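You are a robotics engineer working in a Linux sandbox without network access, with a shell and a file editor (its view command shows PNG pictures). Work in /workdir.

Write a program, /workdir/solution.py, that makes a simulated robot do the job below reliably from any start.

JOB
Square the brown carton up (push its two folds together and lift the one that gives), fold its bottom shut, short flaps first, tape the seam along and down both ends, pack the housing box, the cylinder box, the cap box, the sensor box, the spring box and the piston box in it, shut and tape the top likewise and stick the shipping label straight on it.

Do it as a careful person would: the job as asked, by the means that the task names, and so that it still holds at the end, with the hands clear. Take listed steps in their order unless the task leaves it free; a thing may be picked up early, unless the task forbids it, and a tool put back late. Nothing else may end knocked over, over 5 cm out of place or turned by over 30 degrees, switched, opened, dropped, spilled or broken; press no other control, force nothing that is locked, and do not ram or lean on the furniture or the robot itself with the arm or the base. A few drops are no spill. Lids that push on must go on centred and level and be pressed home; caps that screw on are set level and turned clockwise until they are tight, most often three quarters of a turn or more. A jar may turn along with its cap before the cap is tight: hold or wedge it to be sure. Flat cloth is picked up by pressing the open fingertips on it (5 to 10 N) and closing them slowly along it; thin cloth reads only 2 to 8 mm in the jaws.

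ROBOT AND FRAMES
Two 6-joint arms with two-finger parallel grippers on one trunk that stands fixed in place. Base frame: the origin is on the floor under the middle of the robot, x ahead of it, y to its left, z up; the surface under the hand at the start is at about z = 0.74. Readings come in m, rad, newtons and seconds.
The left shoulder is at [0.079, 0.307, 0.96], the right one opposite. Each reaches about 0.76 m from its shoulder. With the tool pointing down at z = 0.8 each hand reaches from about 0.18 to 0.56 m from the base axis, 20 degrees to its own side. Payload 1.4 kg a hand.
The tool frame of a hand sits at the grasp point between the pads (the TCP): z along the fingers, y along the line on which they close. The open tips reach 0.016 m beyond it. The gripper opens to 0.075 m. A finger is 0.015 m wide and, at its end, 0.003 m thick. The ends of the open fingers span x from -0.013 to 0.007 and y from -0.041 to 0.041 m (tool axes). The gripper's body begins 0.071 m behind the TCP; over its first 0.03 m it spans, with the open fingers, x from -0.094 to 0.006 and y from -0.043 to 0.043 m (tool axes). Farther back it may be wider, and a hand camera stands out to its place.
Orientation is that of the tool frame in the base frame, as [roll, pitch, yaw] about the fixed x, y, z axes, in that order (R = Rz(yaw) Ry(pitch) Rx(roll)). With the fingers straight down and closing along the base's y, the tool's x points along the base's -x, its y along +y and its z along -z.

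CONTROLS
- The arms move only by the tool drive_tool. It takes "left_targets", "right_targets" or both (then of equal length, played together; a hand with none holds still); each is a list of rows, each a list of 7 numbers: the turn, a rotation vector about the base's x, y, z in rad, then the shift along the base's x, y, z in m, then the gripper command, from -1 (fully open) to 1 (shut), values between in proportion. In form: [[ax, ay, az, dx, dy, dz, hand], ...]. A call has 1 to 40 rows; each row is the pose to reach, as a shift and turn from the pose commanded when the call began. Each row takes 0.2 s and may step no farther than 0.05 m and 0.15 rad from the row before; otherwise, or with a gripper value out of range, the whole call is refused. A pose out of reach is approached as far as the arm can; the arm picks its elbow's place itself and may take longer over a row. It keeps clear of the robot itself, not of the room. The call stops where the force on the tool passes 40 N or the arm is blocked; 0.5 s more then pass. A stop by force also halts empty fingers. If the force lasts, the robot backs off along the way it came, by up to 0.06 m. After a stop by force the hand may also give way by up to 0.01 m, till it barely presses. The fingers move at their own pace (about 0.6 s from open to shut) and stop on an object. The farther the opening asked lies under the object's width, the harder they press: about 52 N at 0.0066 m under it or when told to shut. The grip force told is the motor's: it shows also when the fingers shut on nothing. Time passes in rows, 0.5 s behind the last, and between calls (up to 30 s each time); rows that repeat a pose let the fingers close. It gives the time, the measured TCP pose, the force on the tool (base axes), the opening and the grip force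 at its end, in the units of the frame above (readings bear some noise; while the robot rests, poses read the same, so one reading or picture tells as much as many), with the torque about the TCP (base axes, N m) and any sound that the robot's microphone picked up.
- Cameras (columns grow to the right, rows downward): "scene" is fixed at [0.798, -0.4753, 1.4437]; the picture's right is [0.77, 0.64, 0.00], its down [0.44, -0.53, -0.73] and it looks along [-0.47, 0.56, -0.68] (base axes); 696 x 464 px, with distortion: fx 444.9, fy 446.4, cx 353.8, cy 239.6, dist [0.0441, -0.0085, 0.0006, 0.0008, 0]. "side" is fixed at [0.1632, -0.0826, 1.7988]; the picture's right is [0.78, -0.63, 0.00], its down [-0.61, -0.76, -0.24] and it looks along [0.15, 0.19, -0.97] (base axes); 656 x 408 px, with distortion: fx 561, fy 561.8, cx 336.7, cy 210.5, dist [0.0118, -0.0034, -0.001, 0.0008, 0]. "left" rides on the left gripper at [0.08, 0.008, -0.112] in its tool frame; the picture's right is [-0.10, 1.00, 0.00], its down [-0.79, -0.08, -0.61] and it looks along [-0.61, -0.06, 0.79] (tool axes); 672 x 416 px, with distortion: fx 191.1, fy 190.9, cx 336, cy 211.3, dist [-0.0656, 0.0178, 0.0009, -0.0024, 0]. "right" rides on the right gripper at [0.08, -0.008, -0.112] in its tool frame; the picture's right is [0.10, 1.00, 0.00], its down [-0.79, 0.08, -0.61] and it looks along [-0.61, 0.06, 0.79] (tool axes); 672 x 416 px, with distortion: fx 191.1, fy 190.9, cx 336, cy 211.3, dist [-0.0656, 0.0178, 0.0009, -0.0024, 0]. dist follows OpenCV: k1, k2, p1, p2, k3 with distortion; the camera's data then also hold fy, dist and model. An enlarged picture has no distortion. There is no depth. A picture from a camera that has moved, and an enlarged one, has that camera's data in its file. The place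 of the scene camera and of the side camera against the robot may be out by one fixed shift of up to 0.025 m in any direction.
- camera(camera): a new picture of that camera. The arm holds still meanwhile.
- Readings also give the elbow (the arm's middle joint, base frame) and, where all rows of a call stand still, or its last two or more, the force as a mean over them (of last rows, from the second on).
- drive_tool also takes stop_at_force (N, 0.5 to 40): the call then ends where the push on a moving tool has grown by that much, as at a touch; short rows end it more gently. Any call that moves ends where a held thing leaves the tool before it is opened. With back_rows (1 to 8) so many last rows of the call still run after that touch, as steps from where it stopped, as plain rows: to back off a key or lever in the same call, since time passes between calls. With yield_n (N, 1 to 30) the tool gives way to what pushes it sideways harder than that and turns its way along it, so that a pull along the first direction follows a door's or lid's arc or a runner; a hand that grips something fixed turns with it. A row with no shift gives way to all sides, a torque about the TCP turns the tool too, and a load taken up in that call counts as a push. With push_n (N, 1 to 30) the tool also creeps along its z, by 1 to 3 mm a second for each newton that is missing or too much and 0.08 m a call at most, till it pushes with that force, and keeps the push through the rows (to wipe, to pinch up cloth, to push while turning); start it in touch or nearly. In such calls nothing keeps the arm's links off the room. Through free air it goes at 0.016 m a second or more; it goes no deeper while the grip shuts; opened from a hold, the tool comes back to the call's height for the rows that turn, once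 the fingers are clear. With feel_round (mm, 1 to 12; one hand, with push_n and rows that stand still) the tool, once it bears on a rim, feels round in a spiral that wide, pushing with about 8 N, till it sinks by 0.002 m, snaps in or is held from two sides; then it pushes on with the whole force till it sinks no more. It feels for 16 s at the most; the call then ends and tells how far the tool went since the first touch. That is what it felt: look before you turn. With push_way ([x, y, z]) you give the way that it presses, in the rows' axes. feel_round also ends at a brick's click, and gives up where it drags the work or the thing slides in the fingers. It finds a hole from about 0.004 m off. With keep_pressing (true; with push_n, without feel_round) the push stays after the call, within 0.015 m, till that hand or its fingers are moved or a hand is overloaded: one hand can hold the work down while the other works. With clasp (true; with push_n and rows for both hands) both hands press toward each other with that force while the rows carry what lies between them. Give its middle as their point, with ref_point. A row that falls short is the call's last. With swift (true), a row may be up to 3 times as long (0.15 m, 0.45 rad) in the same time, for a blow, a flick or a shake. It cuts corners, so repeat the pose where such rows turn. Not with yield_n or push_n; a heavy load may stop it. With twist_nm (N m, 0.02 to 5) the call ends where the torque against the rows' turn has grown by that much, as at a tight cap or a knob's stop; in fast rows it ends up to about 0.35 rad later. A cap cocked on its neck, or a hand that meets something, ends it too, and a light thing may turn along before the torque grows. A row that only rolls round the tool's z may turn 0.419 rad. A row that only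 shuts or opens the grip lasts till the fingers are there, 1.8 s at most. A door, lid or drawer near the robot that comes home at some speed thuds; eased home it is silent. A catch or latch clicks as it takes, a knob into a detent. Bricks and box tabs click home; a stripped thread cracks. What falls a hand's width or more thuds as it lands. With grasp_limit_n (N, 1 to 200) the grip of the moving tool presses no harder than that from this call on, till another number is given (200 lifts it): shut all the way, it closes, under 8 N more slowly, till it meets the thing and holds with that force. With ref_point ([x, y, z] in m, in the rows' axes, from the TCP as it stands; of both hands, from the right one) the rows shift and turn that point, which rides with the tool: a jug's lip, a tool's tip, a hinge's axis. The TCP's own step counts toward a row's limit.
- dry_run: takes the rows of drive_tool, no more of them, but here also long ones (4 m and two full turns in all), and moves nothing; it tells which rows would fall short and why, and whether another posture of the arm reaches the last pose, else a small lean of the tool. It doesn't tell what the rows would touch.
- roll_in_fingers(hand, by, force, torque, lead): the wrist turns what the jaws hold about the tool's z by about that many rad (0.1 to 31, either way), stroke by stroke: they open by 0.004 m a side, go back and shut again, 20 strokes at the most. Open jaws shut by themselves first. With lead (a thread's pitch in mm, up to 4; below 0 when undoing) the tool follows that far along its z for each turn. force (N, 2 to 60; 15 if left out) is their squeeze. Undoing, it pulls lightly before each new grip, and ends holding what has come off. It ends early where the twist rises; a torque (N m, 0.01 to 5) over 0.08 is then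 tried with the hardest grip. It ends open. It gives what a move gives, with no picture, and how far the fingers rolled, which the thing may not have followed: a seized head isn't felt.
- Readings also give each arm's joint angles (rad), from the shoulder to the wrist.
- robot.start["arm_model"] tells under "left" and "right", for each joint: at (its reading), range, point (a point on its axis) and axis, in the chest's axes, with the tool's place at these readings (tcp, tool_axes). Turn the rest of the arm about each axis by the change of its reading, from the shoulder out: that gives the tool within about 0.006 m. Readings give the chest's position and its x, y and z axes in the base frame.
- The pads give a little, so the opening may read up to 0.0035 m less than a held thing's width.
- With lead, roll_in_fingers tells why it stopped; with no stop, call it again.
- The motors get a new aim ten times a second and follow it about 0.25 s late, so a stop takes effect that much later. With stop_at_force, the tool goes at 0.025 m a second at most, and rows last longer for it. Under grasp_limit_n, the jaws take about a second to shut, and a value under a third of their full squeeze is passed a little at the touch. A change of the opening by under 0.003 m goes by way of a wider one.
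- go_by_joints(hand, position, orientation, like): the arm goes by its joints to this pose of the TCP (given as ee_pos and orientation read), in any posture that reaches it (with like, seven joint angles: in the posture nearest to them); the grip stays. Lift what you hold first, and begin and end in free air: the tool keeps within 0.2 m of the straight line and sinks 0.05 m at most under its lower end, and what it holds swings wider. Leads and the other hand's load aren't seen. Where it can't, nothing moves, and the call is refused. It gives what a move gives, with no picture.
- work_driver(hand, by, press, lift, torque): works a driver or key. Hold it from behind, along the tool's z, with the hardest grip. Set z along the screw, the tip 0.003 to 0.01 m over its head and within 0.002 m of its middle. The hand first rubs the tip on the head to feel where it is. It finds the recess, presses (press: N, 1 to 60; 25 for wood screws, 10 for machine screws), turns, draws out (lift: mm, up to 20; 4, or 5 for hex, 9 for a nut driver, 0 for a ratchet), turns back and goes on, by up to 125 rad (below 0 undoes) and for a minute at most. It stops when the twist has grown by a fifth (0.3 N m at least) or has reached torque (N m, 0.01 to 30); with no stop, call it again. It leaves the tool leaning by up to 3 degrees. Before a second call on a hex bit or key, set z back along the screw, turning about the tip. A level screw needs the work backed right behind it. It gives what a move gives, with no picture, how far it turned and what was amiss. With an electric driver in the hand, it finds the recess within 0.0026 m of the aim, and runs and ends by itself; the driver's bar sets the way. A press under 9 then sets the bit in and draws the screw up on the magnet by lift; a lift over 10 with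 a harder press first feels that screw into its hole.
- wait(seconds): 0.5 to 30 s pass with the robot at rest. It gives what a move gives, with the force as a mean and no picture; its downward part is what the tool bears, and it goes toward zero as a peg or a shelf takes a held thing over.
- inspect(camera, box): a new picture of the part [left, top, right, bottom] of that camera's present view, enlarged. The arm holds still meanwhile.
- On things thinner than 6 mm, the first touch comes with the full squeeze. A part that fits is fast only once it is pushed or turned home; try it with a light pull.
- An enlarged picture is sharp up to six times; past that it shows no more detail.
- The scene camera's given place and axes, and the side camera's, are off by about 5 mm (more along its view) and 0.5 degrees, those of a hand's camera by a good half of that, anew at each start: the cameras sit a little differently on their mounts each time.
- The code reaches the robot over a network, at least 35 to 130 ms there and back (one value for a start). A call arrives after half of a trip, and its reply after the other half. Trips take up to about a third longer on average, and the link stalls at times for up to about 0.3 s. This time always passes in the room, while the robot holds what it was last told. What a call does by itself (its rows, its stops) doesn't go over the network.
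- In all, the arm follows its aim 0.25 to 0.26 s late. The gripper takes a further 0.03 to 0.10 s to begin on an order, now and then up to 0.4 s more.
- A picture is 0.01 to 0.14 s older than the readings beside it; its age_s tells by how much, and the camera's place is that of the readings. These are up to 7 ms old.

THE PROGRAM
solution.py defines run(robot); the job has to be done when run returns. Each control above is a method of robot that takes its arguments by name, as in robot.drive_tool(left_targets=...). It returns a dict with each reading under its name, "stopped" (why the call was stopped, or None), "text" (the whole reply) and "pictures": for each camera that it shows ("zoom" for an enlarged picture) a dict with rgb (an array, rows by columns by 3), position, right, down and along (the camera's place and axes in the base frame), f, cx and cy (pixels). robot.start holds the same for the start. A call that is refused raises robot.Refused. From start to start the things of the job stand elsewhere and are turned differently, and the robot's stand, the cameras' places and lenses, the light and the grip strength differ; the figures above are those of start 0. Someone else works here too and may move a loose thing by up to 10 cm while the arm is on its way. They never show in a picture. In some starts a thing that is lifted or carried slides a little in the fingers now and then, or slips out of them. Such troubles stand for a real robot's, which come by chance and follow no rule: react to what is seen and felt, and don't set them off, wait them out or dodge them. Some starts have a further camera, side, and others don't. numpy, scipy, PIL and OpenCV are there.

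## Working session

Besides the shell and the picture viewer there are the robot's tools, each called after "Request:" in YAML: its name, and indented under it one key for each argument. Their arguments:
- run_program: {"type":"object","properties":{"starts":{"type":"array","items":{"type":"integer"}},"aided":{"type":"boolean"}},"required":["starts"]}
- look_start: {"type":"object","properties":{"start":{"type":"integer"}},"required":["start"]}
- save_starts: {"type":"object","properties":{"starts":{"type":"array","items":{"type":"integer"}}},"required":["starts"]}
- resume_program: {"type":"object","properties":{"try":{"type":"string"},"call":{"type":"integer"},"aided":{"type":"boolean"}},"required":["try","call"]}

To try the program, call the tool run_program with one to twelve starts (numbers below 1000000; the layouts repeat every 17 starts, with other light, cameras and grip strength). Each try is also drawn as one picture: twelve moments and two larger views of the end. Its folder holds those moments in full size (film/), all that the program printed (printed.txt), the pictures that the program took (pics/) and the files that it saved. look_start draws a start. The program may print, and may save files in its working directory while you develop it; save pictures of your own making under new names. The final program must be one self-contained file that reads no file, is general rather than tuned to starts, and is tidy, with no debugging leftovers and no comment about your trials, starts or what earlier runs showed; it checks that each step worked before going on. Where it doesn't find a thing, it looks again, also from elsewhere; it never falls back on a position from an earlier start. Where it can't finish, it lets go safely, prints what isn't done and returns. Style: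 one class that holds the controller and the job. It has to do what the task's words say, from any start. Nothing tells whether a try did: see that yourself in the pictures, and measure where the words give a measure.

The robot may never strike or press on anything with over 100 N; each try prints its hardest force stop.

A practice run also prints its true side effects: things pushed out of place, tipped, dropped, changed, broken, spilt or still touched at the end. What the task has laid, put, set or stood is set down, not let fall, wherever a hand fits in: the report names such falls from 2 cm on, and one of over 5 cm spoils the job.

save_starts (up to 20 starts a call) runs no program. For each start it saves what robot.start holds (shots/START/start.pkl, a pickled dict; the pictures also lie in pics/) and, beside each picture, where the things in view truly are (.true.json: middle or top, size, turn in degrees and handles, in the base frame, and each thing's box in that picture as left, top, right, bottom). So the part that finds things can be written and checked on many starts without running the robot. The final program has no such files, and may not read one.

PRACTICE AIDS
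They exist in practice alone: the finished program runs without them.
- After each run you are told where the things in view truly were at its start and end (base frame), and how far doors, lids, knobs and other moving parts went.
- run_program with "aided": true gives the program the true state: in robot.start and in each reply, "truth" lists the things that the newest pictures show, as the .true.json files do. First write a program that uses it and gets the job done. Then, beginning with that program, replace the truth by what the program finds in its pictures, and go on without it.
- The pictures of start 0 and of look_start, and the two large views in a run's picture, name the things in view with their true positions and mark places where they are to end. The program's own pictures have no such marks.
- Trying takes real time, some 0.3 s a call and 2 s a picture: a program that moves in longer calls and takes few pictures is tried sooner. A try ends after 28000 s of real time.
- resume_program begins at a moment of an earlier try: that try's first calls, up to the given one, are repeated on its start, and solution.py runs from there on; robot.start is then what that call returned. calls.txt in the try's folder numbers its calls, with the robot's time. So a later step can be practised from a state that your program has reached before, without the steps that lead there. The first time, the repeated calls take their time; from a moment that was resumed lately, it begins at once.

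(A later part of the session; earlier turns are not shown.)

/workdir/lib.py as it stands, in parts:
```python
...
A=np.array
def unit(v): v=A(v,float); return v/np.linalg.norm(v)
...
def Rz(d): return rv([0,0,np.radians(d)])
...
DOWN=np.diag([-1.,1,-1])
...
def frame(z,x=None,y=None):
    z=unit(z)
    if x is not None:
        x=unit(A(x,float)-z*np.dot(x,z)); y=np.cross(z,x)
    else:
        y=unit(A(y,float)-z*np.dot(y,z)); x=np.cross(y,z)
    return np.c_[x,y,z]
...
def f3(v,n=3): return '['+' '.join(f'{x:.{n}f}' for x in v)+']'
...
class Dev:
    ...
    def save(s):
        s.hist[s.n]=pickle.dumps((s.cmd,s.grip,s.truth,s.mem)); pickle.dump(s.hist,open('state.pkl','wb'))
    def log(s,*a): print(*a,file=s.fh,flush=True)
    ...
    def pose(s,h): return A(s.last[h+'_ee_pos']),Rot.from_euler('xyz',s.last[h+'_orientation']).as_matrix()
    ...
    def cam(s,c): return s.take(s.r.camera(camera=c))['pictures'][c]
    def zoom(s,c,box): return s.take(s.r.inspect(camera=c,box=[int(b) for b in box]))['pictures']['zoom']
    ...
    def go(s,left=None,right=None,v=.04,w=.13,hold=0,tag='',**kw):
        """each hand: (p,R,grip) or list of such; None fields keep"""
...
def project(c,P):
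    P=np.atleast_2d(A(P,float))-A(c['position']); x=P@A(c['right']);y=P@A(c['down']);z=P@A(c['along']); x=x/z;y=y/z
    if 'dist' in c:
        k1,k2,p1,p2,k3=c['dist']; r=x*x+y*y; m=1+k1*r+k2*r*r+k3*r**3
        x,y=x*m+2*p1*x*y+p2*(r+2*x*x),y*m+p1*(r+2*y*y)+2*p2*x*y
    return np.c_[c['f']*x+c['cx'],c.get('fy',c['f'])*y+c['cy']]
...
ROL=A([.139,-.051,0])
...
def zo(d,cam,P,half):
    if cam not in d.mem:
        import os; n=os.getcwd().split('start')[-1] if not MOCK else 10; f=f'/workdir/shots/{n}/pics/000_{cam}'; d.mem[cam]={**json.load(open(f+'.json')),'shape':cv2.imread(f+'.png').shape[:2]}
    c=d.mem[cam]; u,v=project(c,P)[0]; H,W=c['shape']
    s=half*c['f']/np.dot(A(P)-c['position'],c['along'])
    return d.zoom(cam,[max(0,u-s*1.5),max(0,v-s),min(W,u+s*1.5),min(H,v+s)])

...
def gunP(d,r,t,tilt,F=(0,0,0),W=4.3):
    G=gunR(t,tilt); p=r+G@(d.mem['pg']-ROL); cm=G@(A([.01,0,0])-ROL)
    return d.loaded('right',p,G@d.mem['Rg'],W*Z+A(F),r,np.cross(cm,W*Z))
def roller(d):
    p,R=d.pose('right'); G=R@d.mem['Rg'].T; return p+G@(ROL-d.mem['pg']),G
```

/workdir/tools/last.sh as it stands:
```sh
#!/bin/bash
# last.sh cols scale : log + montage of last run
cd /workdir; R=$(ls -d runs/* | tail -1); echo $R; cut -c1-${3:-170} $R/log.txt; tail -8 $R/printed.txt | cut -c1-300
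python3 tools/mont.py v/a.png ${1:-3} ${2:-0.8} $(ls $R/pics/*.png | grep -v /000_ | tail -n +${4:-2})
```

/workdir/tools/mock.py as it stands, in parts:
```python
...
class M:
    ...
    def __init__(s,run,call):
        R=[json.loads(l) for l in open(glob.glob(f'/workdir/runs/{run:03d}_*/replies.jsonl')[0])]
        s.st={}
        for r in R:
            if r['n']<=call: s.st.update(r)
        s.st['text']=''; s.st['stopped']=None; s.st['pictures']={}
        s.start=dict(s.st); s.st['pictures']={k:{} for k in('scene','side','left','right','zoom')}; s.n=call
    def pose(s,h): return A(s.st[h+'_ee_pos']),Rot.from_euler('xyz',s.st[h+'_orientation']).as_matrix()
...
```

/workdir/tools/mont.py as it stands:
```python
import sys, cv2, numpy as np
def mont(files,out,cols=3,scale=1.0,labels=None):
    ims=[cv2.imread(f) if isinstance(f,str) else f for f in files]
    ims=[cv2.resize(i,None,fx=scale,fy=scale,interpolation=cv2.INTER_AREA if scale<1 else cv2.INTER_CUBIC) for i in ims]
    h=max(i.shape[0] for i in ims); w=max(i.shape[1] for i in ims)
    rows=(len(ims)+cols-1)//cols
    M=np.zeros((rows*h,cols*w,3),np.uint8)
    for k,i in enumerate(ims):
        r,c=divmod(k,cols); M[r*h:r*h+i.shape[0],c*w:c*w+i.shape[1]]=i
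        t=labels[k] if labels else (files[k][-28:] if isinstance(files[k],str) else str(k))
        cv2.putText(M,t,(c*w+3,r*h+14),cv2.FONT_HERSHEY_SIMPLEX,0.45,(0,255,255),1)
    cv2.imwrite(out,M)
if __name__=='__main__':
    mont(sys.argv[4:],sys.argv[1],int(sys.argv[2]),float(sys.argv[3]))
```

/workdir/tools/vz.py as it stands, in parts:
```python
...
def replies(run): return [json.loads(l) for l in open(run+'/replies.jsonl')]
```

Request:
resume_program:
  try: "028_start10"
  call: 136
  aided: true

```text
start 10: the program ran to its end; ended at 266 s after 11 calls; force stops 0; side effects: pk gun is still touched; picture: runs/029_start10/film.png
truly, at the start (base frame, m): brown carton middle [0.342, 0.166, 0.742], turned -91.0 degrees; housing box middle [0.381, 0.54, 0.763], turned -89.0 degrees; brown carton inside top [0.303, 0.167, 0.818], turned -91.0 degrees; cylinder box middle [0.379, 0.41, 0.765], turned -94.0 degrees; cap box middle [0.301, 0.542, 0.766], turned -92.0 degrees; sensor box middle [0.299, 0.412, 0.761], turned -88.0 degrees; spring box middle [0.228, 0.543, 0.762], turned -87.0 degrees; piston box middle [0.226, 0.413, 0.763], turned -93.0 degrees; shipping label middle [0.48, -0.303, 0.815], turned -110.0 degrees; brown carton back bottom flap middle [0.255, 0.018, 0.751], turned to 0.0 degrees (shut 90.0, open 0.0); brown carton back wall middle [0.339, 0.016, 0.751], turned to 178.0 degrees (shut 90.0, open 0.0); brown carton front bottom flap middle [0.259, 0.168, 0.742], turned to 0.1 degrees (shut 90.0, open 0.0); brown carton back top flap middle [0.423, 0.014, 0.751], turned to 0.0 degrees (shut 90.0, open 0.0); brown carton left bottom flap middle [0.263, 0.203, 0.748], turned to 0.0 degrees (shut 90.0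, open 0.0); brown carton left wall middle [0.343, 0.201, 0.748], turned to 2.0 degrees (shut 90.0, open 0.0); brown carton front top flap middle [0.426, 0.164, 0.742], turned to 0.1 degrees (shut 90.0, open 0.0)
truly, at the end (base frame, m): brown carton middle [0.312, -0.02, 0.861], turned -72.0 degrees; housing box middle [0.381, 0.541, 0.763], turned -89.0 degrees; brown carton inside top [0.385, 0.003, 0.901], turned -72.0 degrees; cylinder box middle [0.379, 0.415, 0.765], turned -93.0 degrees; cap box middle [0.301, 0.542, 0.766], turned -92.0 degrees; sensor box middle [0.299, 0.412, 0.761], turned -88.0 degrees; spring box middle [0.228, 0.544, 0.762], turned -87.0 degrees; piston box middle [0.226, 0.414, 0.763], turned -93.0 degrees; shipping label middle [0.48, -0.303, 0.815], turned -110.0 degrees; red tape gun middle [0.342, 0.108, 1.008], turned 33.0 degrees; brown carton left bottom flap middle [0.363, 0.071, 0.9], turned to 95.0 degrees (shut 90.0, open 0.0); brown carton left wall middle [0.352, 0.108, 0.861], turned to 88.4 degrees (shut 90.0, open 0.0); brown carton front bottom flap middle [0.348, -0.009, 0.907], turned to 90.5 degrees (shut 90.0, open 0.0); brown carton back bottom flap middle [0.423, 0.011, 0.907], turned to 90.3 degrees (shut 90.0, open 0.0); order board middle [0.295, 0.474, 0.744], turned -91.0 degrees; brown carton back wall middle [0.46, 0.023, 0.861], turned to 91.6 degrees (shut 90.0, open 0.0)
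truly, parts that move: brown carton back bottom flap turns from 90 (shut) to 0 (open) degrees: 0 at the start, 0 to 90.4 on the way, 90.3 at the end; brown carton back wall turns from 90 (shut) to 0 (open) degrees: 178 at the start, 91.6 to 178 on the way, 91.6 at the end; brown carton front bottom flap turns from 90 (shut) to 0 (open) degrees: 0.1 at the start, 0.1 to 90.6 on the way, 90.5 at the end; brown carton back top flap turns from 90 (shut) to 0 (open) degrees: 0 at the start, 0 to 0 on the way, 0 at the end; brown carton left bottom flap turns from 90 (shut) to 0 (open) degrees: 0 at the start, 0 to 96.5 on the way, 95 at the end; brown carton left wall turns from 90 (shut) to 0 (open) degrees: 2 at the start, 2 to 88.4 on the way, 88.4 at the end; brown carton front top flap turns from 90 (shut) to 0 (open) degrees: 0.1 at the start, 0.1 to 0.1 on the way, 0.1 at the end; brown carton right bottom flap turns from 90 (shut) to 0 (open) degrees: 92.7 at the start, 92.6 to 92.7 on the way, 92.6 at the end
```

```bash
cd /workdir && tools/last.sh 2 0.8 220
```

```text
runs/029_start10
#137  L[293 552 959] e[0 0 0] F[1 -2 0] carton[299 5 861]y-73t90 kbf=90.3 fbf=90.5 lbf=95.7 rbf=92.6 gun[384 -44 1058]y70t93
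   !! ['the left forearm leant on something, up to 39 N', 'hardest press of base, trunk or arm so far: 34 N', 'stopped in row 8 (left hand): the arm was blocked (forearm on something outside); the commanded pose is now t
#138  R[314 211 1084] e[5 -13 37] F[-1 -9 2] op21.7 carton[301 5 861]y-73t90 kbf=90.4 lbf=95.1 lw=88.4 gun[320 173 1060]y-62t99
   !! ['the left forearm leant on something, up to 5 N', 'heard: rip, rip, rip, rip, rip', 'hardest press of base, trunk or arm so far: 34 N']
    roller s,v,z [205 17 19] tilt 46 true-read [5 -4 -4]
#140  R[307 220 1074] e[2 -2 30] F[1 4 4] op21.7 lbf=95 gun[314 180 1053]y-62t100
   !! ['the left forearm leant on something, up to 6 N', 'hardest press of base, trunk or arm so far: 34 N']
    roller s,v,z [199 16 21] tilt 39 true-read [6 -4 -5]
#141  R[308 216 1067] e[3 -11 55] F[0 -2 6] op21.7 carton[300 5 861]y-73t90 kbf=90.3 gun[313 174 1049]y-64t100
   !! ['the left forearm leant on something, up to 5 N', 'heard: rip', 'hardest press of base, trunk or arm so far: 34 N']
    roller s,v,z [189 13 20] tilt 37 true-read [5 -5 -4]
#143  R[324 188 1085] e[5 -22 44] F[0 -6 5] op21.7 gun[324 151 1061]y-65t100
   !! ['the left forearm leant on something, up to 5 N', 'hardest press of base, trunk or arm so far: 34 N']
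    roller s,v,z [185 12 17] tilt 48 true-read [7 -5 -2]
#144  R[330 176 1057] e[-1 5 4] F[1 9 -2] op21.7 carton[302 3 861]y-73t90 kw=91.6 gun[331 151 1018]y-57t96
   !! ['the left forearm leant on something, up to 8 N', 'hardest press of base, trunk or arm so far: 34 N']
    roller s,v,z [236 10 -37] tilt 69 true-read [9 -2 -3]
#145  R[345 117 1052] e[-2 7 4] F[0 3 0] op21.7 carton[312 -20 861]y-72t90 gun[342 108 1008]y32t95
   !! ['the left forearm leant on something, up to 7 N', 'hardest press of base, trunk or arm so far: 34 N']
    roller s,v,z [240 7 -42] tilt 89 true-read [10 -2 0]
```

View /workdir/v/a.png

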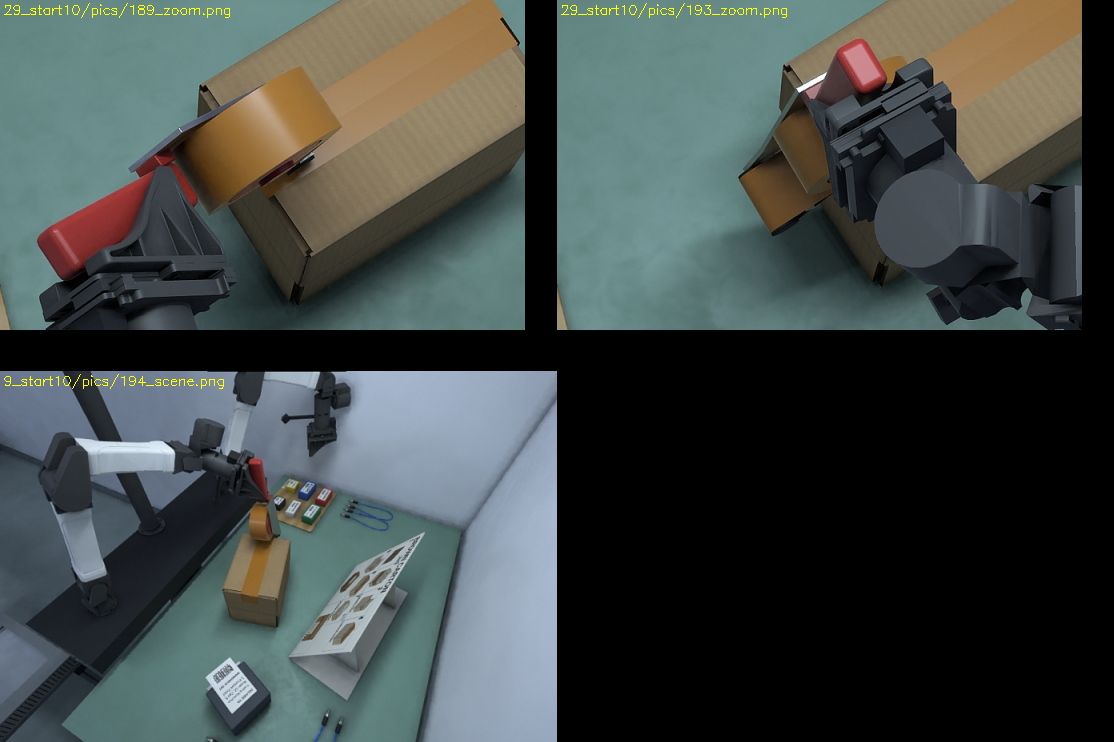

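```bash
cd /workdir && cat tools/lay.py; ls v; python3 - <<'EOF'
import json
for l in open('/workdir/runs/029_start10/replies.jsonl'):
    r=json.loads(l)
    if r['n'] in (137,145): print(r['n'],[x for x in r['text'].split('\n') if not x.startswith(('left_','right_','chest'))], r['stopped'], [k for k in r if not k.startswith(('left_','right_'))])
EOF
```

```text
from vz import *
import glob
ims=[]
for s in range(17):
    out=None
    for cam in('side','scene'):
        c=load(f'shots/{s}/pics/000_{cam}.png')
        im=ortho(c,[0,0,.745],[0,-1,0],[1,0,0],(-.7,.75),(.1,.85),.003,0)
        out=im if out is None else np.where((out.sum(2)>0)[...,None],out,im)
    P=lambda x,y:(int((-y+.7)/.003),int((.85-x)/.003))
    T={}
    for f in glob.glob(f'shots/{s}/pics/*.true.json'):
        j=json.load(open(f))
        for t in (j if isinstance(j,list) else j.get('things',j)): T[t['name']]=t
    for k,t in T.items():
        if 'size' in t and 'centre' in t and 'hose' not in k:
            c=A(t['centre']);R=Rz(t['yaw']);a,b=t['size'][:2]
            if k=='brown carton': c=c+R[:,0]*.075;a,b=.37,.241; print(s,f3(c,2),t['yaw'],end=' | ')
            cv2.polylines(out,[A([P(*(c+R@[i*a/2,j*b/2,0])[:2]) for i,j in((1,1),(1,-1),(-1,-1),(-1,1))])],True,(0,255,255),1)
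    for y in(-.3,0,.3): cv2.line(out,P(.1,y),P(.14,y),(0,0,255),2)
    cv2.putText(out,str(s),(3,20),0,.7,(0,255,255),2); ims.append(out)
ims.append(ims[0]*0)
cv2.imwrite('v/a.png',np.vstack([np.hstack(ims[i:i+3]) for i in range(0,18,3)]))
a.png
b.png
137 ['time_s: 248.8', "left joints allow a turn about the tool's z of: [1.745, -2.443]", 'the left forearm leant on something, up to 39 N', 'hardest press of base, trunk or arm so far: 34 N', 'stops so far: 1', 'stopped in row 8 (left hand): the arm was blocked (forearm on something outside); the commanded pose is now the measured one'] stopped in row 8 (left hand): the arm was blocked (forearm on something outside); the commanded pose is now the measured one ['n', 'stopped', 'text', 'time_s', "left joints allow a turn about the tool's z of", 'the left forearm leant on something, up to 39 N', 'chest position', 'chest axes', 'hardest press of base, trunk or arm so far', 'stops so far', 'stopped in row 8 (left hand)', 'truth']
145 ['time_s: 266.1', "right joints allow a turn about the tool's z of: [1.571, -2.443]", 'the left forearm leant on something, up to 7 N', 'hardest press of base, trunk or arm so far: 34 N', 'stops so far: 1'] None ['n', 'stopped', 'text', 'time_s', "right joints allow a turn about the tool's z of", 'the left forearm leant on something, up to 7 N', 'chest position', 'chest axes', 'hardest press of base, trunk or arm so far', 'stops so far', 'truth']
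```

```bash
cd /workdir
cat > solution.py <<'EOF'
import sys; sys.path.insert(0,'/workdir')
from lib import *
def run(robot):
    d=Dev(robot,(29,145))
    c,C=A([.367,.023,.861]),None; u=unit([.28,-.96,0]); v=np.cross(Z,u); E=c+.1135*u+.049*Z
    def P(s,z,tilt,Fs=0,Fz=0): return gunP(d,E-(s-.006)*u+(z-.005)*Z,-u,tilt,-Fs*u+Fz*Z)
    def rep():
        r,G=roller(d); g=d.truth['red tape gun']; e=A(g['centre'])-(r-G@ROL)
        d.log('    roller s,v,z',f3(A([-u,v,Z])@(r-E)*1e3,0),'tilt %.0f'%np.degrees(np.arctan2(-G[2,0],G[:,0]@u)),'true-read',f3(A([-u,v,Z])@e*1e3,0))
    d.go(left=(A([.36,.45,.95]),DOWN))
    d.go(left=(A([.50,.27,.86]),Rz(-110)@DOWN))
    def look():
        c=d.cam('left'); uv=project(c,E-.235*u-.05*Z)[0]; d.zoom('left',[uv[0]-75,uv[1]-50,uv[0]+75,uv[1]+50])
    look()
    for z in(-.055,-.07,-.085): d.go(right=P(.25,z,90,0,-2),v=.005,hold=1); rep()
    look()
    d.go(right=P(.28,-.085,90,0,0),v=.005,hold=1); rep()
    look()
    d.save()
EOF
sed -i "s/s.st\['pictures'\]={k:{} for k in('scene','side','left','right','zoom')}/c=json.load(open('\/workdir\/shots\/10\/pics\/000_scene.json')); c['rgb']=np.zeros((464,696,3),np.uint8); s.st['pictures']={k:c for k in('scene','side','left','right','zoom')}/" tools/mock.py
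python3 tools/mock.py 29 145
```

```text
mock done
```

Request:
resume_program:
  try: "029_start10"
  call: 145
  aided: true

```text
start 10: the program ran to its end; ended at 278 s after 12 calls; force stops 0; side effects: pk gun is still touched; picture: runs/030_start10/film.png
truly, at the start (base frame, m): brown carton middle [0.342, 0.166, 0.742], turned -91.0 degrees; housing box middle [0.381, 0.54, 0.763], turned -89.0 degrees; brown carton inside top [0.303, 0.167, 0.818], turned -91.0 degrees; cylinder box middle [0.379, 0.41, 0.765], turned -94.0 degrees; cap box middle [0.301, 0.542, 0.766], turned -92.0 degrees; sensor box middle [0.299, 0.412, 0.761], turned -88.0 degrees; spring box middle [0.228, 0.543, 0.762], turned -87.0 degrees; piston box middle [0.226, 0.413, 0.763], turned -93.0 degrees; shipping label middle [0.48, -0.303, 0.815], turned -110.0 degrees; brown carton back bottom flap middle [0.255, 0.018, 0.751], turned to 0.0 degrees (shut 90.0, open 0.0); brown carton back wall middle [0.339, 0.016, 0.751], turned to 178.0 degrees (shut 90.0, open 0.0); brown carton front bottom flap middle [0.259, 0.168, 0.742], turned to 0.1 degrees (shut 90.0, open 0.0); brown carton back top flap middle [0.423, 0.014, 0.751], turned to 0.0 degrees (shut 90.0, open 0.0); brown carton left bottom flap middle [0.263, 0.203, 0.748], turned to 0.0 degrees (shut 90.0, open 0.0); brown carton left wall middle [0.343, 0.201, 0.748], turned to 2.0 degrees (shut 90.0, open 0.0); brown carton front top flap middle [0.426, 0.164, 0.742], turned to 0.1 degrees (shut 90.0, open 0.0)
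truly, at the end (base frame, m): brown carton middle [0.314, -0.028, 0.861], turned -72.0 degrees; housing box middle [0.381, 0.541, 0.763], turned -89.0 degrees; brown carton inside top [0.387, -0.005, 0.901], turned -72.0 degrees; cylinder box middle [0.379, 0.415, 0.765], turned -93.0 degrees; cap box middle [0.301, 0.542, 0.766], turned -92.0 degrees; sensor box middle [0.299, 0.412, 0.761], turned -88.0 degrees; spring box middle [0.228, 0.544, 0.762], turned -87.0 degrees; piston box middle [0.226, 0.414, 0.763], turned -93.0 degrees; shipping label middle [0.48, -0.303, 0.815], turned -110.0 degrees; red tape gun middle [0.341, 0.142, 0.982], turned 52.0 degrees; brown carton left bottom flap middle [0.364, 0.063, 0.9], turned to 94.2 degrees (shut 90.0, open 0.0); brown carton left wall middle [0.354, 0.1, 0.861], turned to 88.4 degrees (shut 90.0, open 0.0); brown carton front bottom flap middle [0.351, -0.016, 0.907], turned to 90.5 degrees (shut 90.0, open 0.0); brown carton back bottom flap middle [0.425, 0.003, 0.907], turned to 90.2 degrees (shut 90.0, open 0.0); hose plug middle [0.498, 0.492, 0.746], turned 90.0 degrees; brown carton left top flap middle [0.354, 0.099, 0.782], turned to 1.0 degrees (shut 90.0, open 0.0)
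truly, parts that move: brown carton back bottom flap turns from 90 (shut) to 0 (open) degrees: 0 at the start, 0 to 90.4 on the way, 90.2 at the end; brown carton back wall turns from 90 (shut) to 0 (open) degrees: 178 at the start, 91.6 to 178 on the way, 91.6 at the end; brown carton front bottom flap turns from 90 (shut) to 0 (open) degrees: 0.1 at the start, 0.1 to 90.6 on the way, 90.5 at the end; brown carton back top flap turns from 90 (shut) to 0 (open) degrees: 0 at the start, 0 to 0 on the way, 0 at the end; brown carton left bottom flap turns from 90 (shut) to 0 (open) degrees: 0 at the start, 0 to 96.5 on the way, 94.2 at the end; brown carton left wall turns from 90 (shut) to 0 (open) degrees: 2 at the start, 2 to 88.4 on the way, 88.4 at the end; brown carton front top flap turns from 90 (shut) to 0 (open) degrees: 0.1 at the start, 0.1 to 0.1 on the way, 0.1 at the end; brown carton right bottom flap turns from 90 (shut) to 0 (open) degrees: 92.7 at the start, 92.6 to 92.7 on the way, 92.6 at the end
```

```bash
cd /workdir && cat > tools/last.sh <<'EOF'
#!/bin/bash
# last.sh cols scale width pattern : log + montage of last run
cd /workdir; R=$(ls -d runs/* | tail -1); echo $R; sed "s/, 'hardest press[^']*'//; s/'hardest press[^']*'//; /!! \[\]/d" $R/log.txt | cut -c1-${3:-200}; tail -8 $R/printed.txt | cut -c1-300
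rm -f v/a.png; F=$(ls $R/pics/*.png | grep -v /000_ | tail -n +2 | grep -E "${4:-.}"); [ -n "$F" ] && python3 tools/mont.py v/a.png ${1:-3} ${2:-0.8} $F
EOF
tools/last.sh 3 0.7 220 zoom
```

```text
runs/030_start10
#146  L[356 458 951] e[-4 8 1] F[-8 -2 -3] lbf=94.9
   !! ['the left forearm leant on something, up to 5 N']
#147  L[496 279 861] e[-4 9 1] F[-3 1 -2] lbf=94.6 ltf=1 gun[342 108 1008]y33t95
#150  R[346 123 1048] e[-2 5 0] F[-1 1 -3] op21.7 lbf=94.5 gun[343 116 1004]y53t96
   !! ['heard: snap']
    roller s,v,z [255 12 -44] tilt 92 true-read [10 -2 1]
#151  R[346 126 1046] e[-1 8 13] F[0 2 0] op21.7 lbf=94.4 gun[344 121 1002]y57t98
    roller s,v,z [264 18 -45] tilt 94 true-read [10 -2 2]
#152  R[347 127 1040] e[-1 9 22] F[0 2 0] op21.7 carton[314 -27 861]y-72t90 kbf=90.2 lbf=94.3 gun[345 123 996]y59t98
    roller s,v,z [269 21 -50] tilt 95 true-read [10 -2 2]
#155  R[341 149 1027] e[0 -2 -7] F[0 -2 -4] op21.7 carton[314 -28 861]y-72t90 lbf=94.2 gun[341 142 982]y52t97
    roller s,v,z [285 19 -65] tilt 93 true-read [8 -0 1]
```

View /workdir/v/a.png

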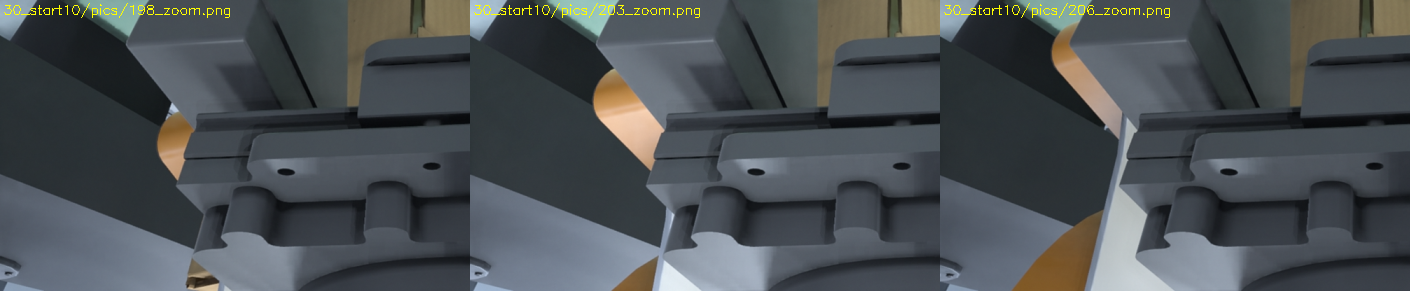

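```bash
cd /workdir
cat > solution.py <<'EOF'
import sys; sys.path.insert(0,'/workdir')
from lib import *
def run(robot):
    d=Dev(robot,(30,155))
    p,R=d.pose('right')
    d.go(right=[(p+[0,.02,.1],R),(p+[0.03,-.35,.1],R)])
    T=A([.354,.1,.88])
    R=frame([.1,-.75,-.65],x=-X)
    d.go(left=[(A([.4,.35,.95]),DOWN,-1),(T-.12*R[:,2]-.05*R[:,0],R)])
    d.cam('scene')
    c=d.cam('left'); uv=project(c,T)[0]; d.zoom('left',[uv[0]-105,uv[1]-70,uv[0]+105,uv[1]+70])
    r,G=roller(d); zo(d,'scene',r,.08)
    d.save()
EOF
python3 tools/mock.py 30 155
```

```text
mock done
```

Request:
resume_program:
  try: "030_start10"
  call: 155
  aided: true

```text
start 10: the program crashed; ended at 279 s after 1 calls; force stops 0; side effects: pk gun is still touched; picture: runs/031_start10/film.png
truly, at the start (base frame, m): brown carton middle [0.342, 0.166, 0.742], turned -91.0 degrees; housing box middle [0.381, 0.54, 0.763], turned -89.0 degrees; brown carton inside top [0.303, 0.167, 0.818], turned -91.0 degrees; cylinder box middle [0.379, 0.41, 0.765], turned -94.0 degrees; cap box middle [0.301, 0.542, 0.766], turned -92.0 degrees; sensor box middle [0.299, 0.412, 0.761], turned -88.0 degrees; spring box middle [0.228, 0.543, 0.762], turned -87.0 degrees; piston box middle [0.226, 0.413, 0.763], turned -93.0 degrees; shipping label middle [0.48, -0.303, 0.815], turned -110.0 degrees; brown carton back bottom flap middle [0.255, 0.018, 0.751], turned to 0.0 degrees (shut 90.0, open 0.0); brown carton back wall middle [0.339, 0.016, 0.751], turned to 178.0 degrees (shut 90.0, open 0.0); brown carton front bottom flap middle [0.259, 0.168, 0.742], turned to 0.1 degrees (shut 90.0, open 0.0); brown carton back top flap middle [0.423, 0.014, 0.751], turned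 to 0.0 degrees (shut 90.0, open 0.0); brown carton left bottom flap middle [0.263, 0.203, 0.748], turned to 0.0 degrees (shut 90.0, open 0.0); brown carton left wall middle [0.343, 0.201, 0.748], turned to 2.0 degrees (shut 90.0, open 0.0); brown carton front top flap middle [0.426, 0.164, 0.742], turned to 0.1 degrees (shut 90.0, open 0.0)
truly, at the end (base frame, m): brown carton middle [0.314, -0.028, 0.861], turned -72.0 degrees; housing box middle [0.381, 0.541, 0.763], turned -89.0 degrees; brown carton inside top [0.387, -0.005, 0.901], turned -72.0 degrees; cylinder box middle [0.379, 0.415, 0.765], turned -93.0 degrees; cap box middle [0.301, 0.542, 0.766], turned -92.0 degrees; sensor box middle [0.299, 0.412, 0.761], turned -88.0 degrees; spring box middle [0.228, 0.544, 0.762], turned -87.0 degrees; piston box middle [0.226, 0.414, 0.763], turned -93.0 degrees; shipping label middle [0.48, -0.303, 0.815], turned -110.0 degrees; red tape gun middle [0.339, 0.151, 1.018], turned 50.0 degrees; brown carton left bottom flap middle [0.364, 0.063, 0.9], turned to 94.2 degrees (shut 90.0, open 0.0); brown carton left wall middle [0.354, 0.1, 0.861], turned to 88.4 degrees (shut 90.0, open 0.0); hose plug middle [0.498, 0.492, 0.746], turned 90.0 degrees; brown carton front bottom flap middle [0.351, -0.016, 0.907], turned to 90.5 degrees (shut 90.0, open 0.0); brown carton back bottom flap middle [0.425, 0.003, 0.907], turned to 90.2 degrees (shut 90.0, open 0.0); brown carton left top flap middle [0.354, 0.099, 0.782], turned to 1.0 degrees (shut 90.0, open 0.0)
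truly, parts that move: brown carton back bottom flap turns from 90 (shut) to 0 (open) degrees: 0 at the start, 0 to 90.3 on the way, 90.2 at the end; brown carton back wall turns from 90 (shut) to 0 (open) degrees: 178 at the start, 91.6 to 178 on the way, 91.6 at the end; brown carton front bottom flap turns from 90 (shut) to 0 (open) degrees: 0.1 at the start, 0.1 to 90.5 on the way, 90.5 at the end; brown carton back top flap turns from 90 (shut) to 0 (open) degrees: 0 at the start, 0 to 0 on the way, 0 at the end; brown carton left bottom flap turns from 90 (shut) to 0 (open) degrees: 0 at the start, 0 to 95 on the way, 94.2 at the end; brown carton left wall turns from 90 (shut) to 0 (open) degrees: 2 at the start, 2 to 88.4 on the way, 88.4 at the end; brown carton front top flap turns from 90 (shut) to 0 (open) degrees: 0.1 at the start, 0.1 to 0.1 on the way, 0.1 at the end; brown carton left top flap turns from 90 (shut) to 0 (open) degrees: 1 at the start, 1 to 1 on the way, 1 at the end
Traceback (most recent call last):
  File "solution.py", line 6, in run
    d.go(right=[(p+[0,.02,.1],R),(p+[0.03,-.35,.1],R)])
    ~~~~^^^^^^^^^^^^^^^^^^^^^^^^^^^^^^^^^^^^^^^^^^^^^^^
  File "/workdir/lib.py", line 132, in go
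    return s.rows(paths,tag,**kw)
           ~~~~~~^^^^^^^^^^^^^^^^
  File "/workdir/lib.py", line 114, in rows
    if m: raise RuntimeError('short')
          ^^^^^^^^^^^^^^^^^^^^^^^^^^^
RuntimeError: short
```

```bash
cd /workdir && tools/last.sh 2 0.8 220
```

```text
runs/031_start10
#156  R[340 158 1064] e[-1 -5 -33] F[-1 -7 -6] op21.7 gun[339 151 1018]y50t97
   !! ['right hand out of reach, approached as far as the arm can: row 2 (row 2: the arm would meet the other arm; short by 0.022 m and 0.0 rad)']
    ~~~~^^^^^^^^^^^^^^^^^^^^^^^^^^^^^^^^^^^^^^^^^^^^^^^
  File "/workdir/lib.py", line 132, in go
    return s.rows(paths,tag,**kw)
           ~~~~~~^^^^^^^^^^^^^^^^
  File "/workdir/lib.py", line 114, in rows
    if m: raise RuntimeError('short')
          ^^^^^^^^^^^^^^^^^^^^^^^^^^^
RuntimeError: shortls: cannot access 'runs/031_start10/pics/*.png': No such file or directory
```

View /workdir/v/a.png

```text
The path /workdir/v/a.png does not exist. Please provide a valid path.
```

```bash
cd /workdir && sed -i 's/^    p,R=d.pose(.right.)$/    d.go(left=(A([.3,.42,.95]),DOWN,-1)); p,R=d.pose("right")/; s/p+\[0,.02,.1\]/p+[0,0,.09]/' solution.py && python3 tools/mock.py 30 155
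```

```text
mock done
```

Request:
resume_program:
  try: "030_start10"
  call: 155
  aided: true

```text
start 10: the program ran to its end; ended at 288 s after 7 calls; force stops 0; side effects: pk gun is still touched; picture: runs/032_start10/film.png
truly, at the start (base frame, m): brown carton middle [0.342, 0.166, 0.742], turned -91.0 degrees; housing box middle [0.381, 0.54, 0.763], turned -89.0 degrees; brown carton inside top [0.303, 0.167, 0.818], turned -91.0 degrees; cylinder box middle [0.379, 0.41, 0.765], turned -94.0 degrees; cap box middle [0.301, 0.542, 0.766], turned -92.0 degrees; sensor box middle [0.299, 0.412, 0.761], turned -88.0 degrees; spring box middle [0.228, 0.543, 0.762], turned -87.0 degrees; piston box middle [0.226, 0.413, 0.763], turned -93.0 degrees; shipping label middle [0.48, -0.303, 0.815], turned -110.0 degrees; brown carton back bottom flap middle [0.255, 0.018, 0.751], turned to 0.0 degrees (shut 90.0, open 0.0); brown carton back wall middle [0.339, 0.016, 0.751], turned to 178.0 degrees (shut 90.0, open 0.0); brown carton front bottom flap middle [0.259, 0.168, 0.742], turned to 0.1 degrees (shut 90.0, open 0.0); brown carton back top flap middle [0.423, 0.014, 0.751], turned to 0.0 degrees (shut 90.0, open 0.0); brown carton left bottom flap middle [0.263, 0.203, 0.748], turned to 0.0 degrees (shut 90.0, open 0.0); brown carton left wall middle [0.343, 0.201, 0.748], turned to 2.0 degrees (shut 90.0, open 0.0); brown carton front top flap middle [0.426, 0.164, 0.742], turned to 0.1 degrees (shut 90.0, open 0.0)
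truly, at the end (base frame, m): brown carton middle [0.314, -0.028, 0.861], turned -72.0 degrees; housing box middle [0.381, 0.541, 0.763], turned -89.0 degrees; brown carton inside top [0.387, -0.005, 0.901], turned -72.0 degrees; cylinder box middle [0.379, 0.415, 0.765], turned -93.0 degrees; cap box middle [0.301, 0.542, 0.766], turned -92.0 degrees; sensor box middle [0.299, 0.412, 0.761], turned -88.0 degrees; spring box middle [0.228, 0.544, 0.762], turned -87.0 degrees; piston box middle [0.226, 0.414, 0.763], turned -93.0 degrees; shipping label middle [0.48, -0.303, 0.815], turned -110.0 degrees; red tape gun middle [0.368, -0.208, 1.074], turned 76.0 degrees; brown carton left wall middle [0.354, 0.1, 0.861], turned to 88.4 degrees (shut 90.0, open 0.0); brown carton left bottom flap middle [0.364, 0.063, 0.9], turned to 94.2 degrees (shut 90.0, open 0.0); brown carton back bottom flap middle [0.425, 0.003, 0.907], turned to 90.2 degrees (shut 90.0, open 0.0); brown carton left top flap middle [0.354, 0.099, 0.782], turned to 1.0 degrees (shut 90.0, open 0.0); brown carton back wall middle [0.462, 0.015, 0.861], turned to 91.6 degrees (shut 90.0, open 0.0); brown carton front bottom flap middle [0.351, -0.016, 0.907], turned to 90.5 degrees (shut 90.0, open 0.0)
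truly, parts that move: brown carton back bottom flap turns from 90 (shut) to 0 (open) degrees: 0 at the start, 0 to 90.2 on the way, 90.2 at the end; brown carton back wall turns from 90 (shut) to 0 (open) degrees: 178 at the start, 91.6 to 178 on the way, 91.6 at the end; brown carton front bottom flap turns from 90 (shut) to 0 (open) degrees: 0.1 at the start, 0.1 to 90.5 on the way, 90.5 at the end; brown carton back top flap turns from 90 (shut) to 0 (open) degrees: 0 at the start, 0 to 0 on the way, 0 at the end; brown carton left bottom flap turns from 90 (shut) to 0 (open) degrees: 0 at the start, 0 to 94.2 on the way, 94.2 at the end; brown carton left wall turns from 90 (shut) to 0 (open) degrees: 2 at the start, 2 to 88.4 on the way, 88.4 at the end; brown carton front top flap turns from 90 (shut) to 0 (open) degrees: 0.1 at the start, 0.1 to 0.1 on the way, 0.1 at the end; brown carton left top flap turns from 90 (shut) to 0 (open) degrees: 1 at the start, 1 to 1 on the way, 1 at the end
```

```bash
cd /workdir && tools/last.sh 2 0.8 220
```

```text
runs/032_start10
#156  L[300 428 950] e[0 8 0] F[0 0 -1] 
#157  R[370 -200 1115] e[-1 1 -12] F[1 2 -2] op21.7 rbf=91.8 rw=88.4 gun[368 -209 1074]y75t94
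#158  L[391 204 960] e[-1 10 -2] F[6 2 0] gun[368 -208 1074]y76t94
```

View /workdir/v/a.png

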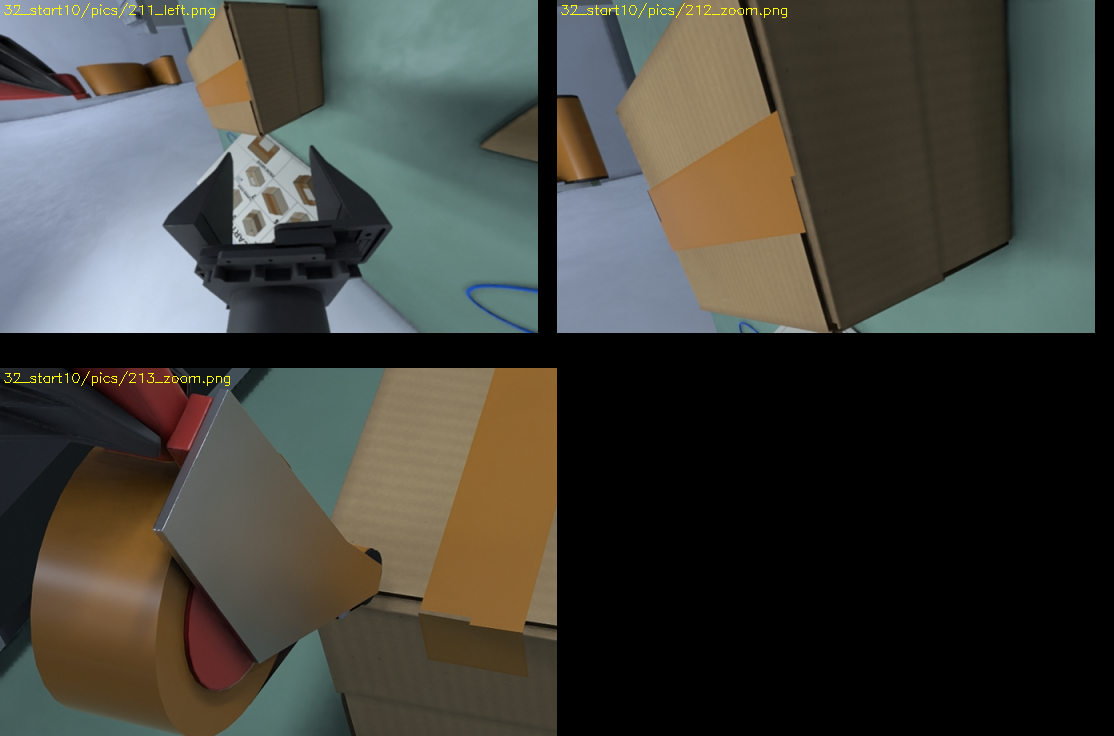

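```bash
cd /workdir
cat > solution.py <<'EOF'
import sys; sys.path.insert(0,'/workdir')
from lib import *
def run(robot):
    d=Dev(robot,(28,136))
    c,C=A([.367,.023,.861]),None; u=unit([.28,-.96,0]); v=np.cross(Z,u); E=c+.1135*u+.049*Z
    def P(s,z,tilt,Fs=0,Fz=0): return gunP(d,E-(s-.006)*u+(z-np.interp(tilt,[40,90],[-.004,.004]))*Z,-u,tilt,-Fs*u+Fz*Z)
    def rep():
        r,G=roller(d); g=d.truth['red tape gun']; e=A(g['centre'])-(r-G@ROL)
        d.log('    roller s,v,z',f3(A([-u,v,Z])@(r-E)*1e3,0),'tilt %.0f'%np.degrees(np.arctan2(-G[2,0],G[:,0]@u)),'true-read',f3(A([-u,v,Z])@e*1e3,0))
    d.go(left=(A([.33,.45,.95]),DOWN))
    d.go(right=[P(.14,.012,65,2.7,-4)],v=.008); rep()
    d.go(right=[P(.21,.012,38,2.7,-4)],v=.008); rep()
    for s,z,a,b in((.23,.012,2.7,-2),(.241,0,1,-2.5),(.239,-.015,-1,-2.7),(.239,-.03,-1.5,-2.7),(.239,-.042,-1.5,-2.7)):
        d.go(right=P(s,z,35,a,b),v=.005,hold=1); rep()
    for t,s in((55,.244),(70,.25),(85,.253)): d.go(right=P(s,-.046,t,0,-3),v=.01,w=.07,hold=1); rep()
    d.go(right=P(.28,-.05,85),v=.01); rep()
    p,R=d.pose("right")
    d.go(right=[(p+[0,0,.09],R),(p+[0.03,-.35,.1],R)])
    T=A([.345,.12,.88])
    R=frame([.1,-.75,-.65],x=-X)
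    d.go(left=[(A([.4,.35,.95]),DOWN,-1),(T-.12*R[:,2]-.03*R[:,0],R)])
    d.cam('scene')
    c=d.cam('left'); uv=project(c,T)[0]; d.zoom('left',[uv[0]-105,uv[1]-70,uv[0]+105,uv[1]+70])
    d.save()
EOF
python3 tools/mock.py 28 136
```

```text
mock done
```

Request:
resume_program:
  try: "028_start10"
  call: 136
  aided: true

```text
start 10: the program crashed; ended at 255 s after 3 calls; force stops 0; side effects: pk gun is still touched; picture: runs/033_start10/film.png
truly, at the start (base frame, m): brown carton middle [0.342, 0.166, 0.742], turned -91.0 degrees; housing box middle [0.381, 0.54, 0.763], turned -89.0 degrees; brown carton inside top [0.303, 0.167, 0.818], turned -91.0 degrees; cylinder box middle [0.379, 0.41, 0.765], turned -94.0 degrees; cap box middle [0.301, 0.542, 0.766], turned -92.0 degrees; sensor box middle [0.299, 0.412, 0.761], turned -88.0 degrees; spring box middle [0.228, 0.543, 0.762], turned -87.0 degrees; piston box middle [0.226, 0.413, 0.763], turned -93.0 degrees; shipping label middle [0.48, -0.303, 0.815], turned -110.0 degrees; brown carton back bottom flap middle [0.255, 0.018, 0.751], turned to 0.0 degrees (shut 90.0, open 0.0); brown carton back wall middle [0.339, 0.016, 0.751], turned to 178.0 degrees (shut 90.0, open 0.0); brown carton front bottom flap middle [0.259, 0.168, 0.742], turned to 0.1 degrees (shut 90.0, open 0.0); brown carton back top flap middle [0.423, 0.014, 0.751], turned to 0.0 degrees (shut 90.0, open 0.0); brown carton left bottom flap middle [0.263, 0.203, 0.748], turned to 0.0 degrees (shut 90.0, open 0.0); brown carton left wall middle [0.343, 0.201, 0.748], turned to 2.0 degrees (shut 90.0, open 0.0); brown carton front top flap middle [0.426, 0.164, 0.742], turned to 0.1 degrees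 (shut 90.0, open 0.0)
truly, at the end (base frame, m): brown carton middle [0.3, 0.005, 0.861], turned -73.0 degrees; housing box middle [0.381, 0.541, 0.763], turned -89.0 degrees; brown carton inside top [0.373, 0.027, 0.901], turned -73.0 degrees; cylinder box middle [0.379, 0.415, 0.765], turned -93.0 degrees; cap box middle [0.301, 0.542, 0.766], turned -92.0 degrees; sensor box middle [0.299, 0.412, 0.761], turned -88.0 degrees; spring box middle [0.228, 0.544, 0.762], turned -87.0 degrees; piston box middle [0.226, 0.414, 0.763], turned -93.0 degrees; shipping label middle [0.48, -0.303, 0.815], turned -110.0 degrees; red tape gun middle [0.325, 0.152, 1.065], turned -61.0 degrees; order board middle [0.295, 0.474, 0.744], turned -91.0 degrees; brown carton left bottom flap middle [0.351, 0.096, 0.899], turned to 95.7 degrees (shut 90.0, open 0.0); brown carton left wall middle [0.341, 0.132, 0.861], turned to 88.4 degrees (shut 90.0, open 0.0); brown carton front bottom flap middle [0.336, 0.016, 0.907], turned to 90.5 degrees (shut 90.0, open 0.0); brown carton back bottom flap middle [0.411, 0.035, 0.907], turned to 90.3 degrees (shut 90.0, open 0.0); hose plug middle [0.498, 0.492, 0.746], turned 90.0 degrees
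truly, parts that move: brown carton back bottom flap turns from 90 (shut) to 0 (open) degrees: 0 at the start, 0 to 90.4 on the way, 90.3 at the end; brown carton back wall turns from 90 (shut) to 0 (open) degrees: 178 at the start, 91.6 to 178 on the way, 91.6 at the end; brown carton front bottom flap turns from 90 (shut) to 0 (open) degrees: 0.1 at the start, 0.1 to 90.6 on the way, 90.5 at the end; brown carton back top flap turns from 90 (shut) to 0 (open) degrees: 0 at the start, 0 to 0 on the way, 0 at the end; brown carton left bottom flap turns from 90 (shut) to 0 (open) degrees: 0 at the start, 0 to 96.5 on the way, 95.7 at the end; brown carton left wall turns from 90 (shut) to 0 (open) degrees: 2 at the start, 2 to 88.4 on the way, 88.4 at the end; brown carton front top flap turns from 90 (shut) to 0 (open) degrees: 0.1 at the start, 0.1 to 0.1 on the way, 0.1 at the end; brown carton right bottom flap turns from 90 (shut) to 0 (open) degrees: 92.7 at the start, 92.6 to 92.7 on the way, 92.6 at the end
Traceback (most recent call last):
  File "solution.py", line 12, in run
    d.go(right=[P(.21,.012,38,2.7,-4)],v=.008); rep()
    ~~~~^^^^^^^^^^^^^^^^^^^^^^^^^^^^^^^^^^^^^^
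  File "/workdir/lib.py", line 132, in go
    return s.rows(paths,tag,**kw)
           ~~~~~~^^^^^^^^^^^^^^^^
  File "/workdir/lib.py", line 114, in rows
    if m: raise RuntimeError('short')
          ^^^^^^^^^^^^^^^^^^^^^^^^^^^
RuntimeError: short
```

```bash
cd /workdir && tools/last.sh 2 0.8 220
```

```text
runs/033_start10
#137  L[329 450 949] e[-1 0 -1] F[4 4 2] rbf=92.6
#138  R[348 111 1109] e[0 -1 -3] F[-1 -3 -1] op21.7 carton[299 4 861]y-73t90 kbf=90.3 fbf=90.5 lbf=95.7 lw=88.4 gun[349 90 1070]y-54t95
   !! ['heard: rip, rip, rip']
    roller s,v,z [182 7 13] tilt 73 true-read [9 -2 -0]
#139  R[320 187 1093] e[6 -15 21] F[0 -6 2] op21.7 carton[300 5 861]y-73t90 gun[325 152 1065]y-61t98
   !! ['right hand out of reach, approached as far as the arm can: row 13 (row 13: the arm would meet the other arm; short by 0.004 m and 0.017 rad)', 'heard: rip']
    ~~~~^^^^^^^^^^^^^^^^^^^^^^^^^^^^^^^^^^^^^^
  File "/workdir/lib.py", line 132, in go
    return s.rows(paths,tag,**kw)
           ~~~~~~^^^^^^^^^^^^^^^^
  File "/workdir/lib.py", line 114, in rows
    if m: raise RuntimeError('short')
          ^^^^^^^^^^^^^^^^^^^^^^^^^^^
RuntimeError: shortls: cannot access 'runs/033_start10/pics/*.png': No such file or directory
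```

View /workdir/v/a.png

```text
The path /workdir/v/a.png does not exist. Please provide a valid path.
```

```bash
cd /workdir && sed -i 's/A(\[.33,.45,.95\])/A([.19,.43,.97])/; s/65,2.7,-4/65,1,-4/; s/38,2.7,-4/38,1,-4/; s/((.23,.012,2.7,-2),(.241,0,1,-2.5),(.239,-.015,-1,-2.7),(.239,-.03,-1.5,-2.7),(.239,-.042,-1.5,-2.7))/((.227,.012,1,-2),(.242,.008,1,-1),(.241,0,0,-1),(.239,-.015,-1,-1),(.239,-.03,-1.5,-1),(.239,-.042,-1.5,-1))/' solution.py && python3 tools/mock.py 28 136
```

```text
mock done
```

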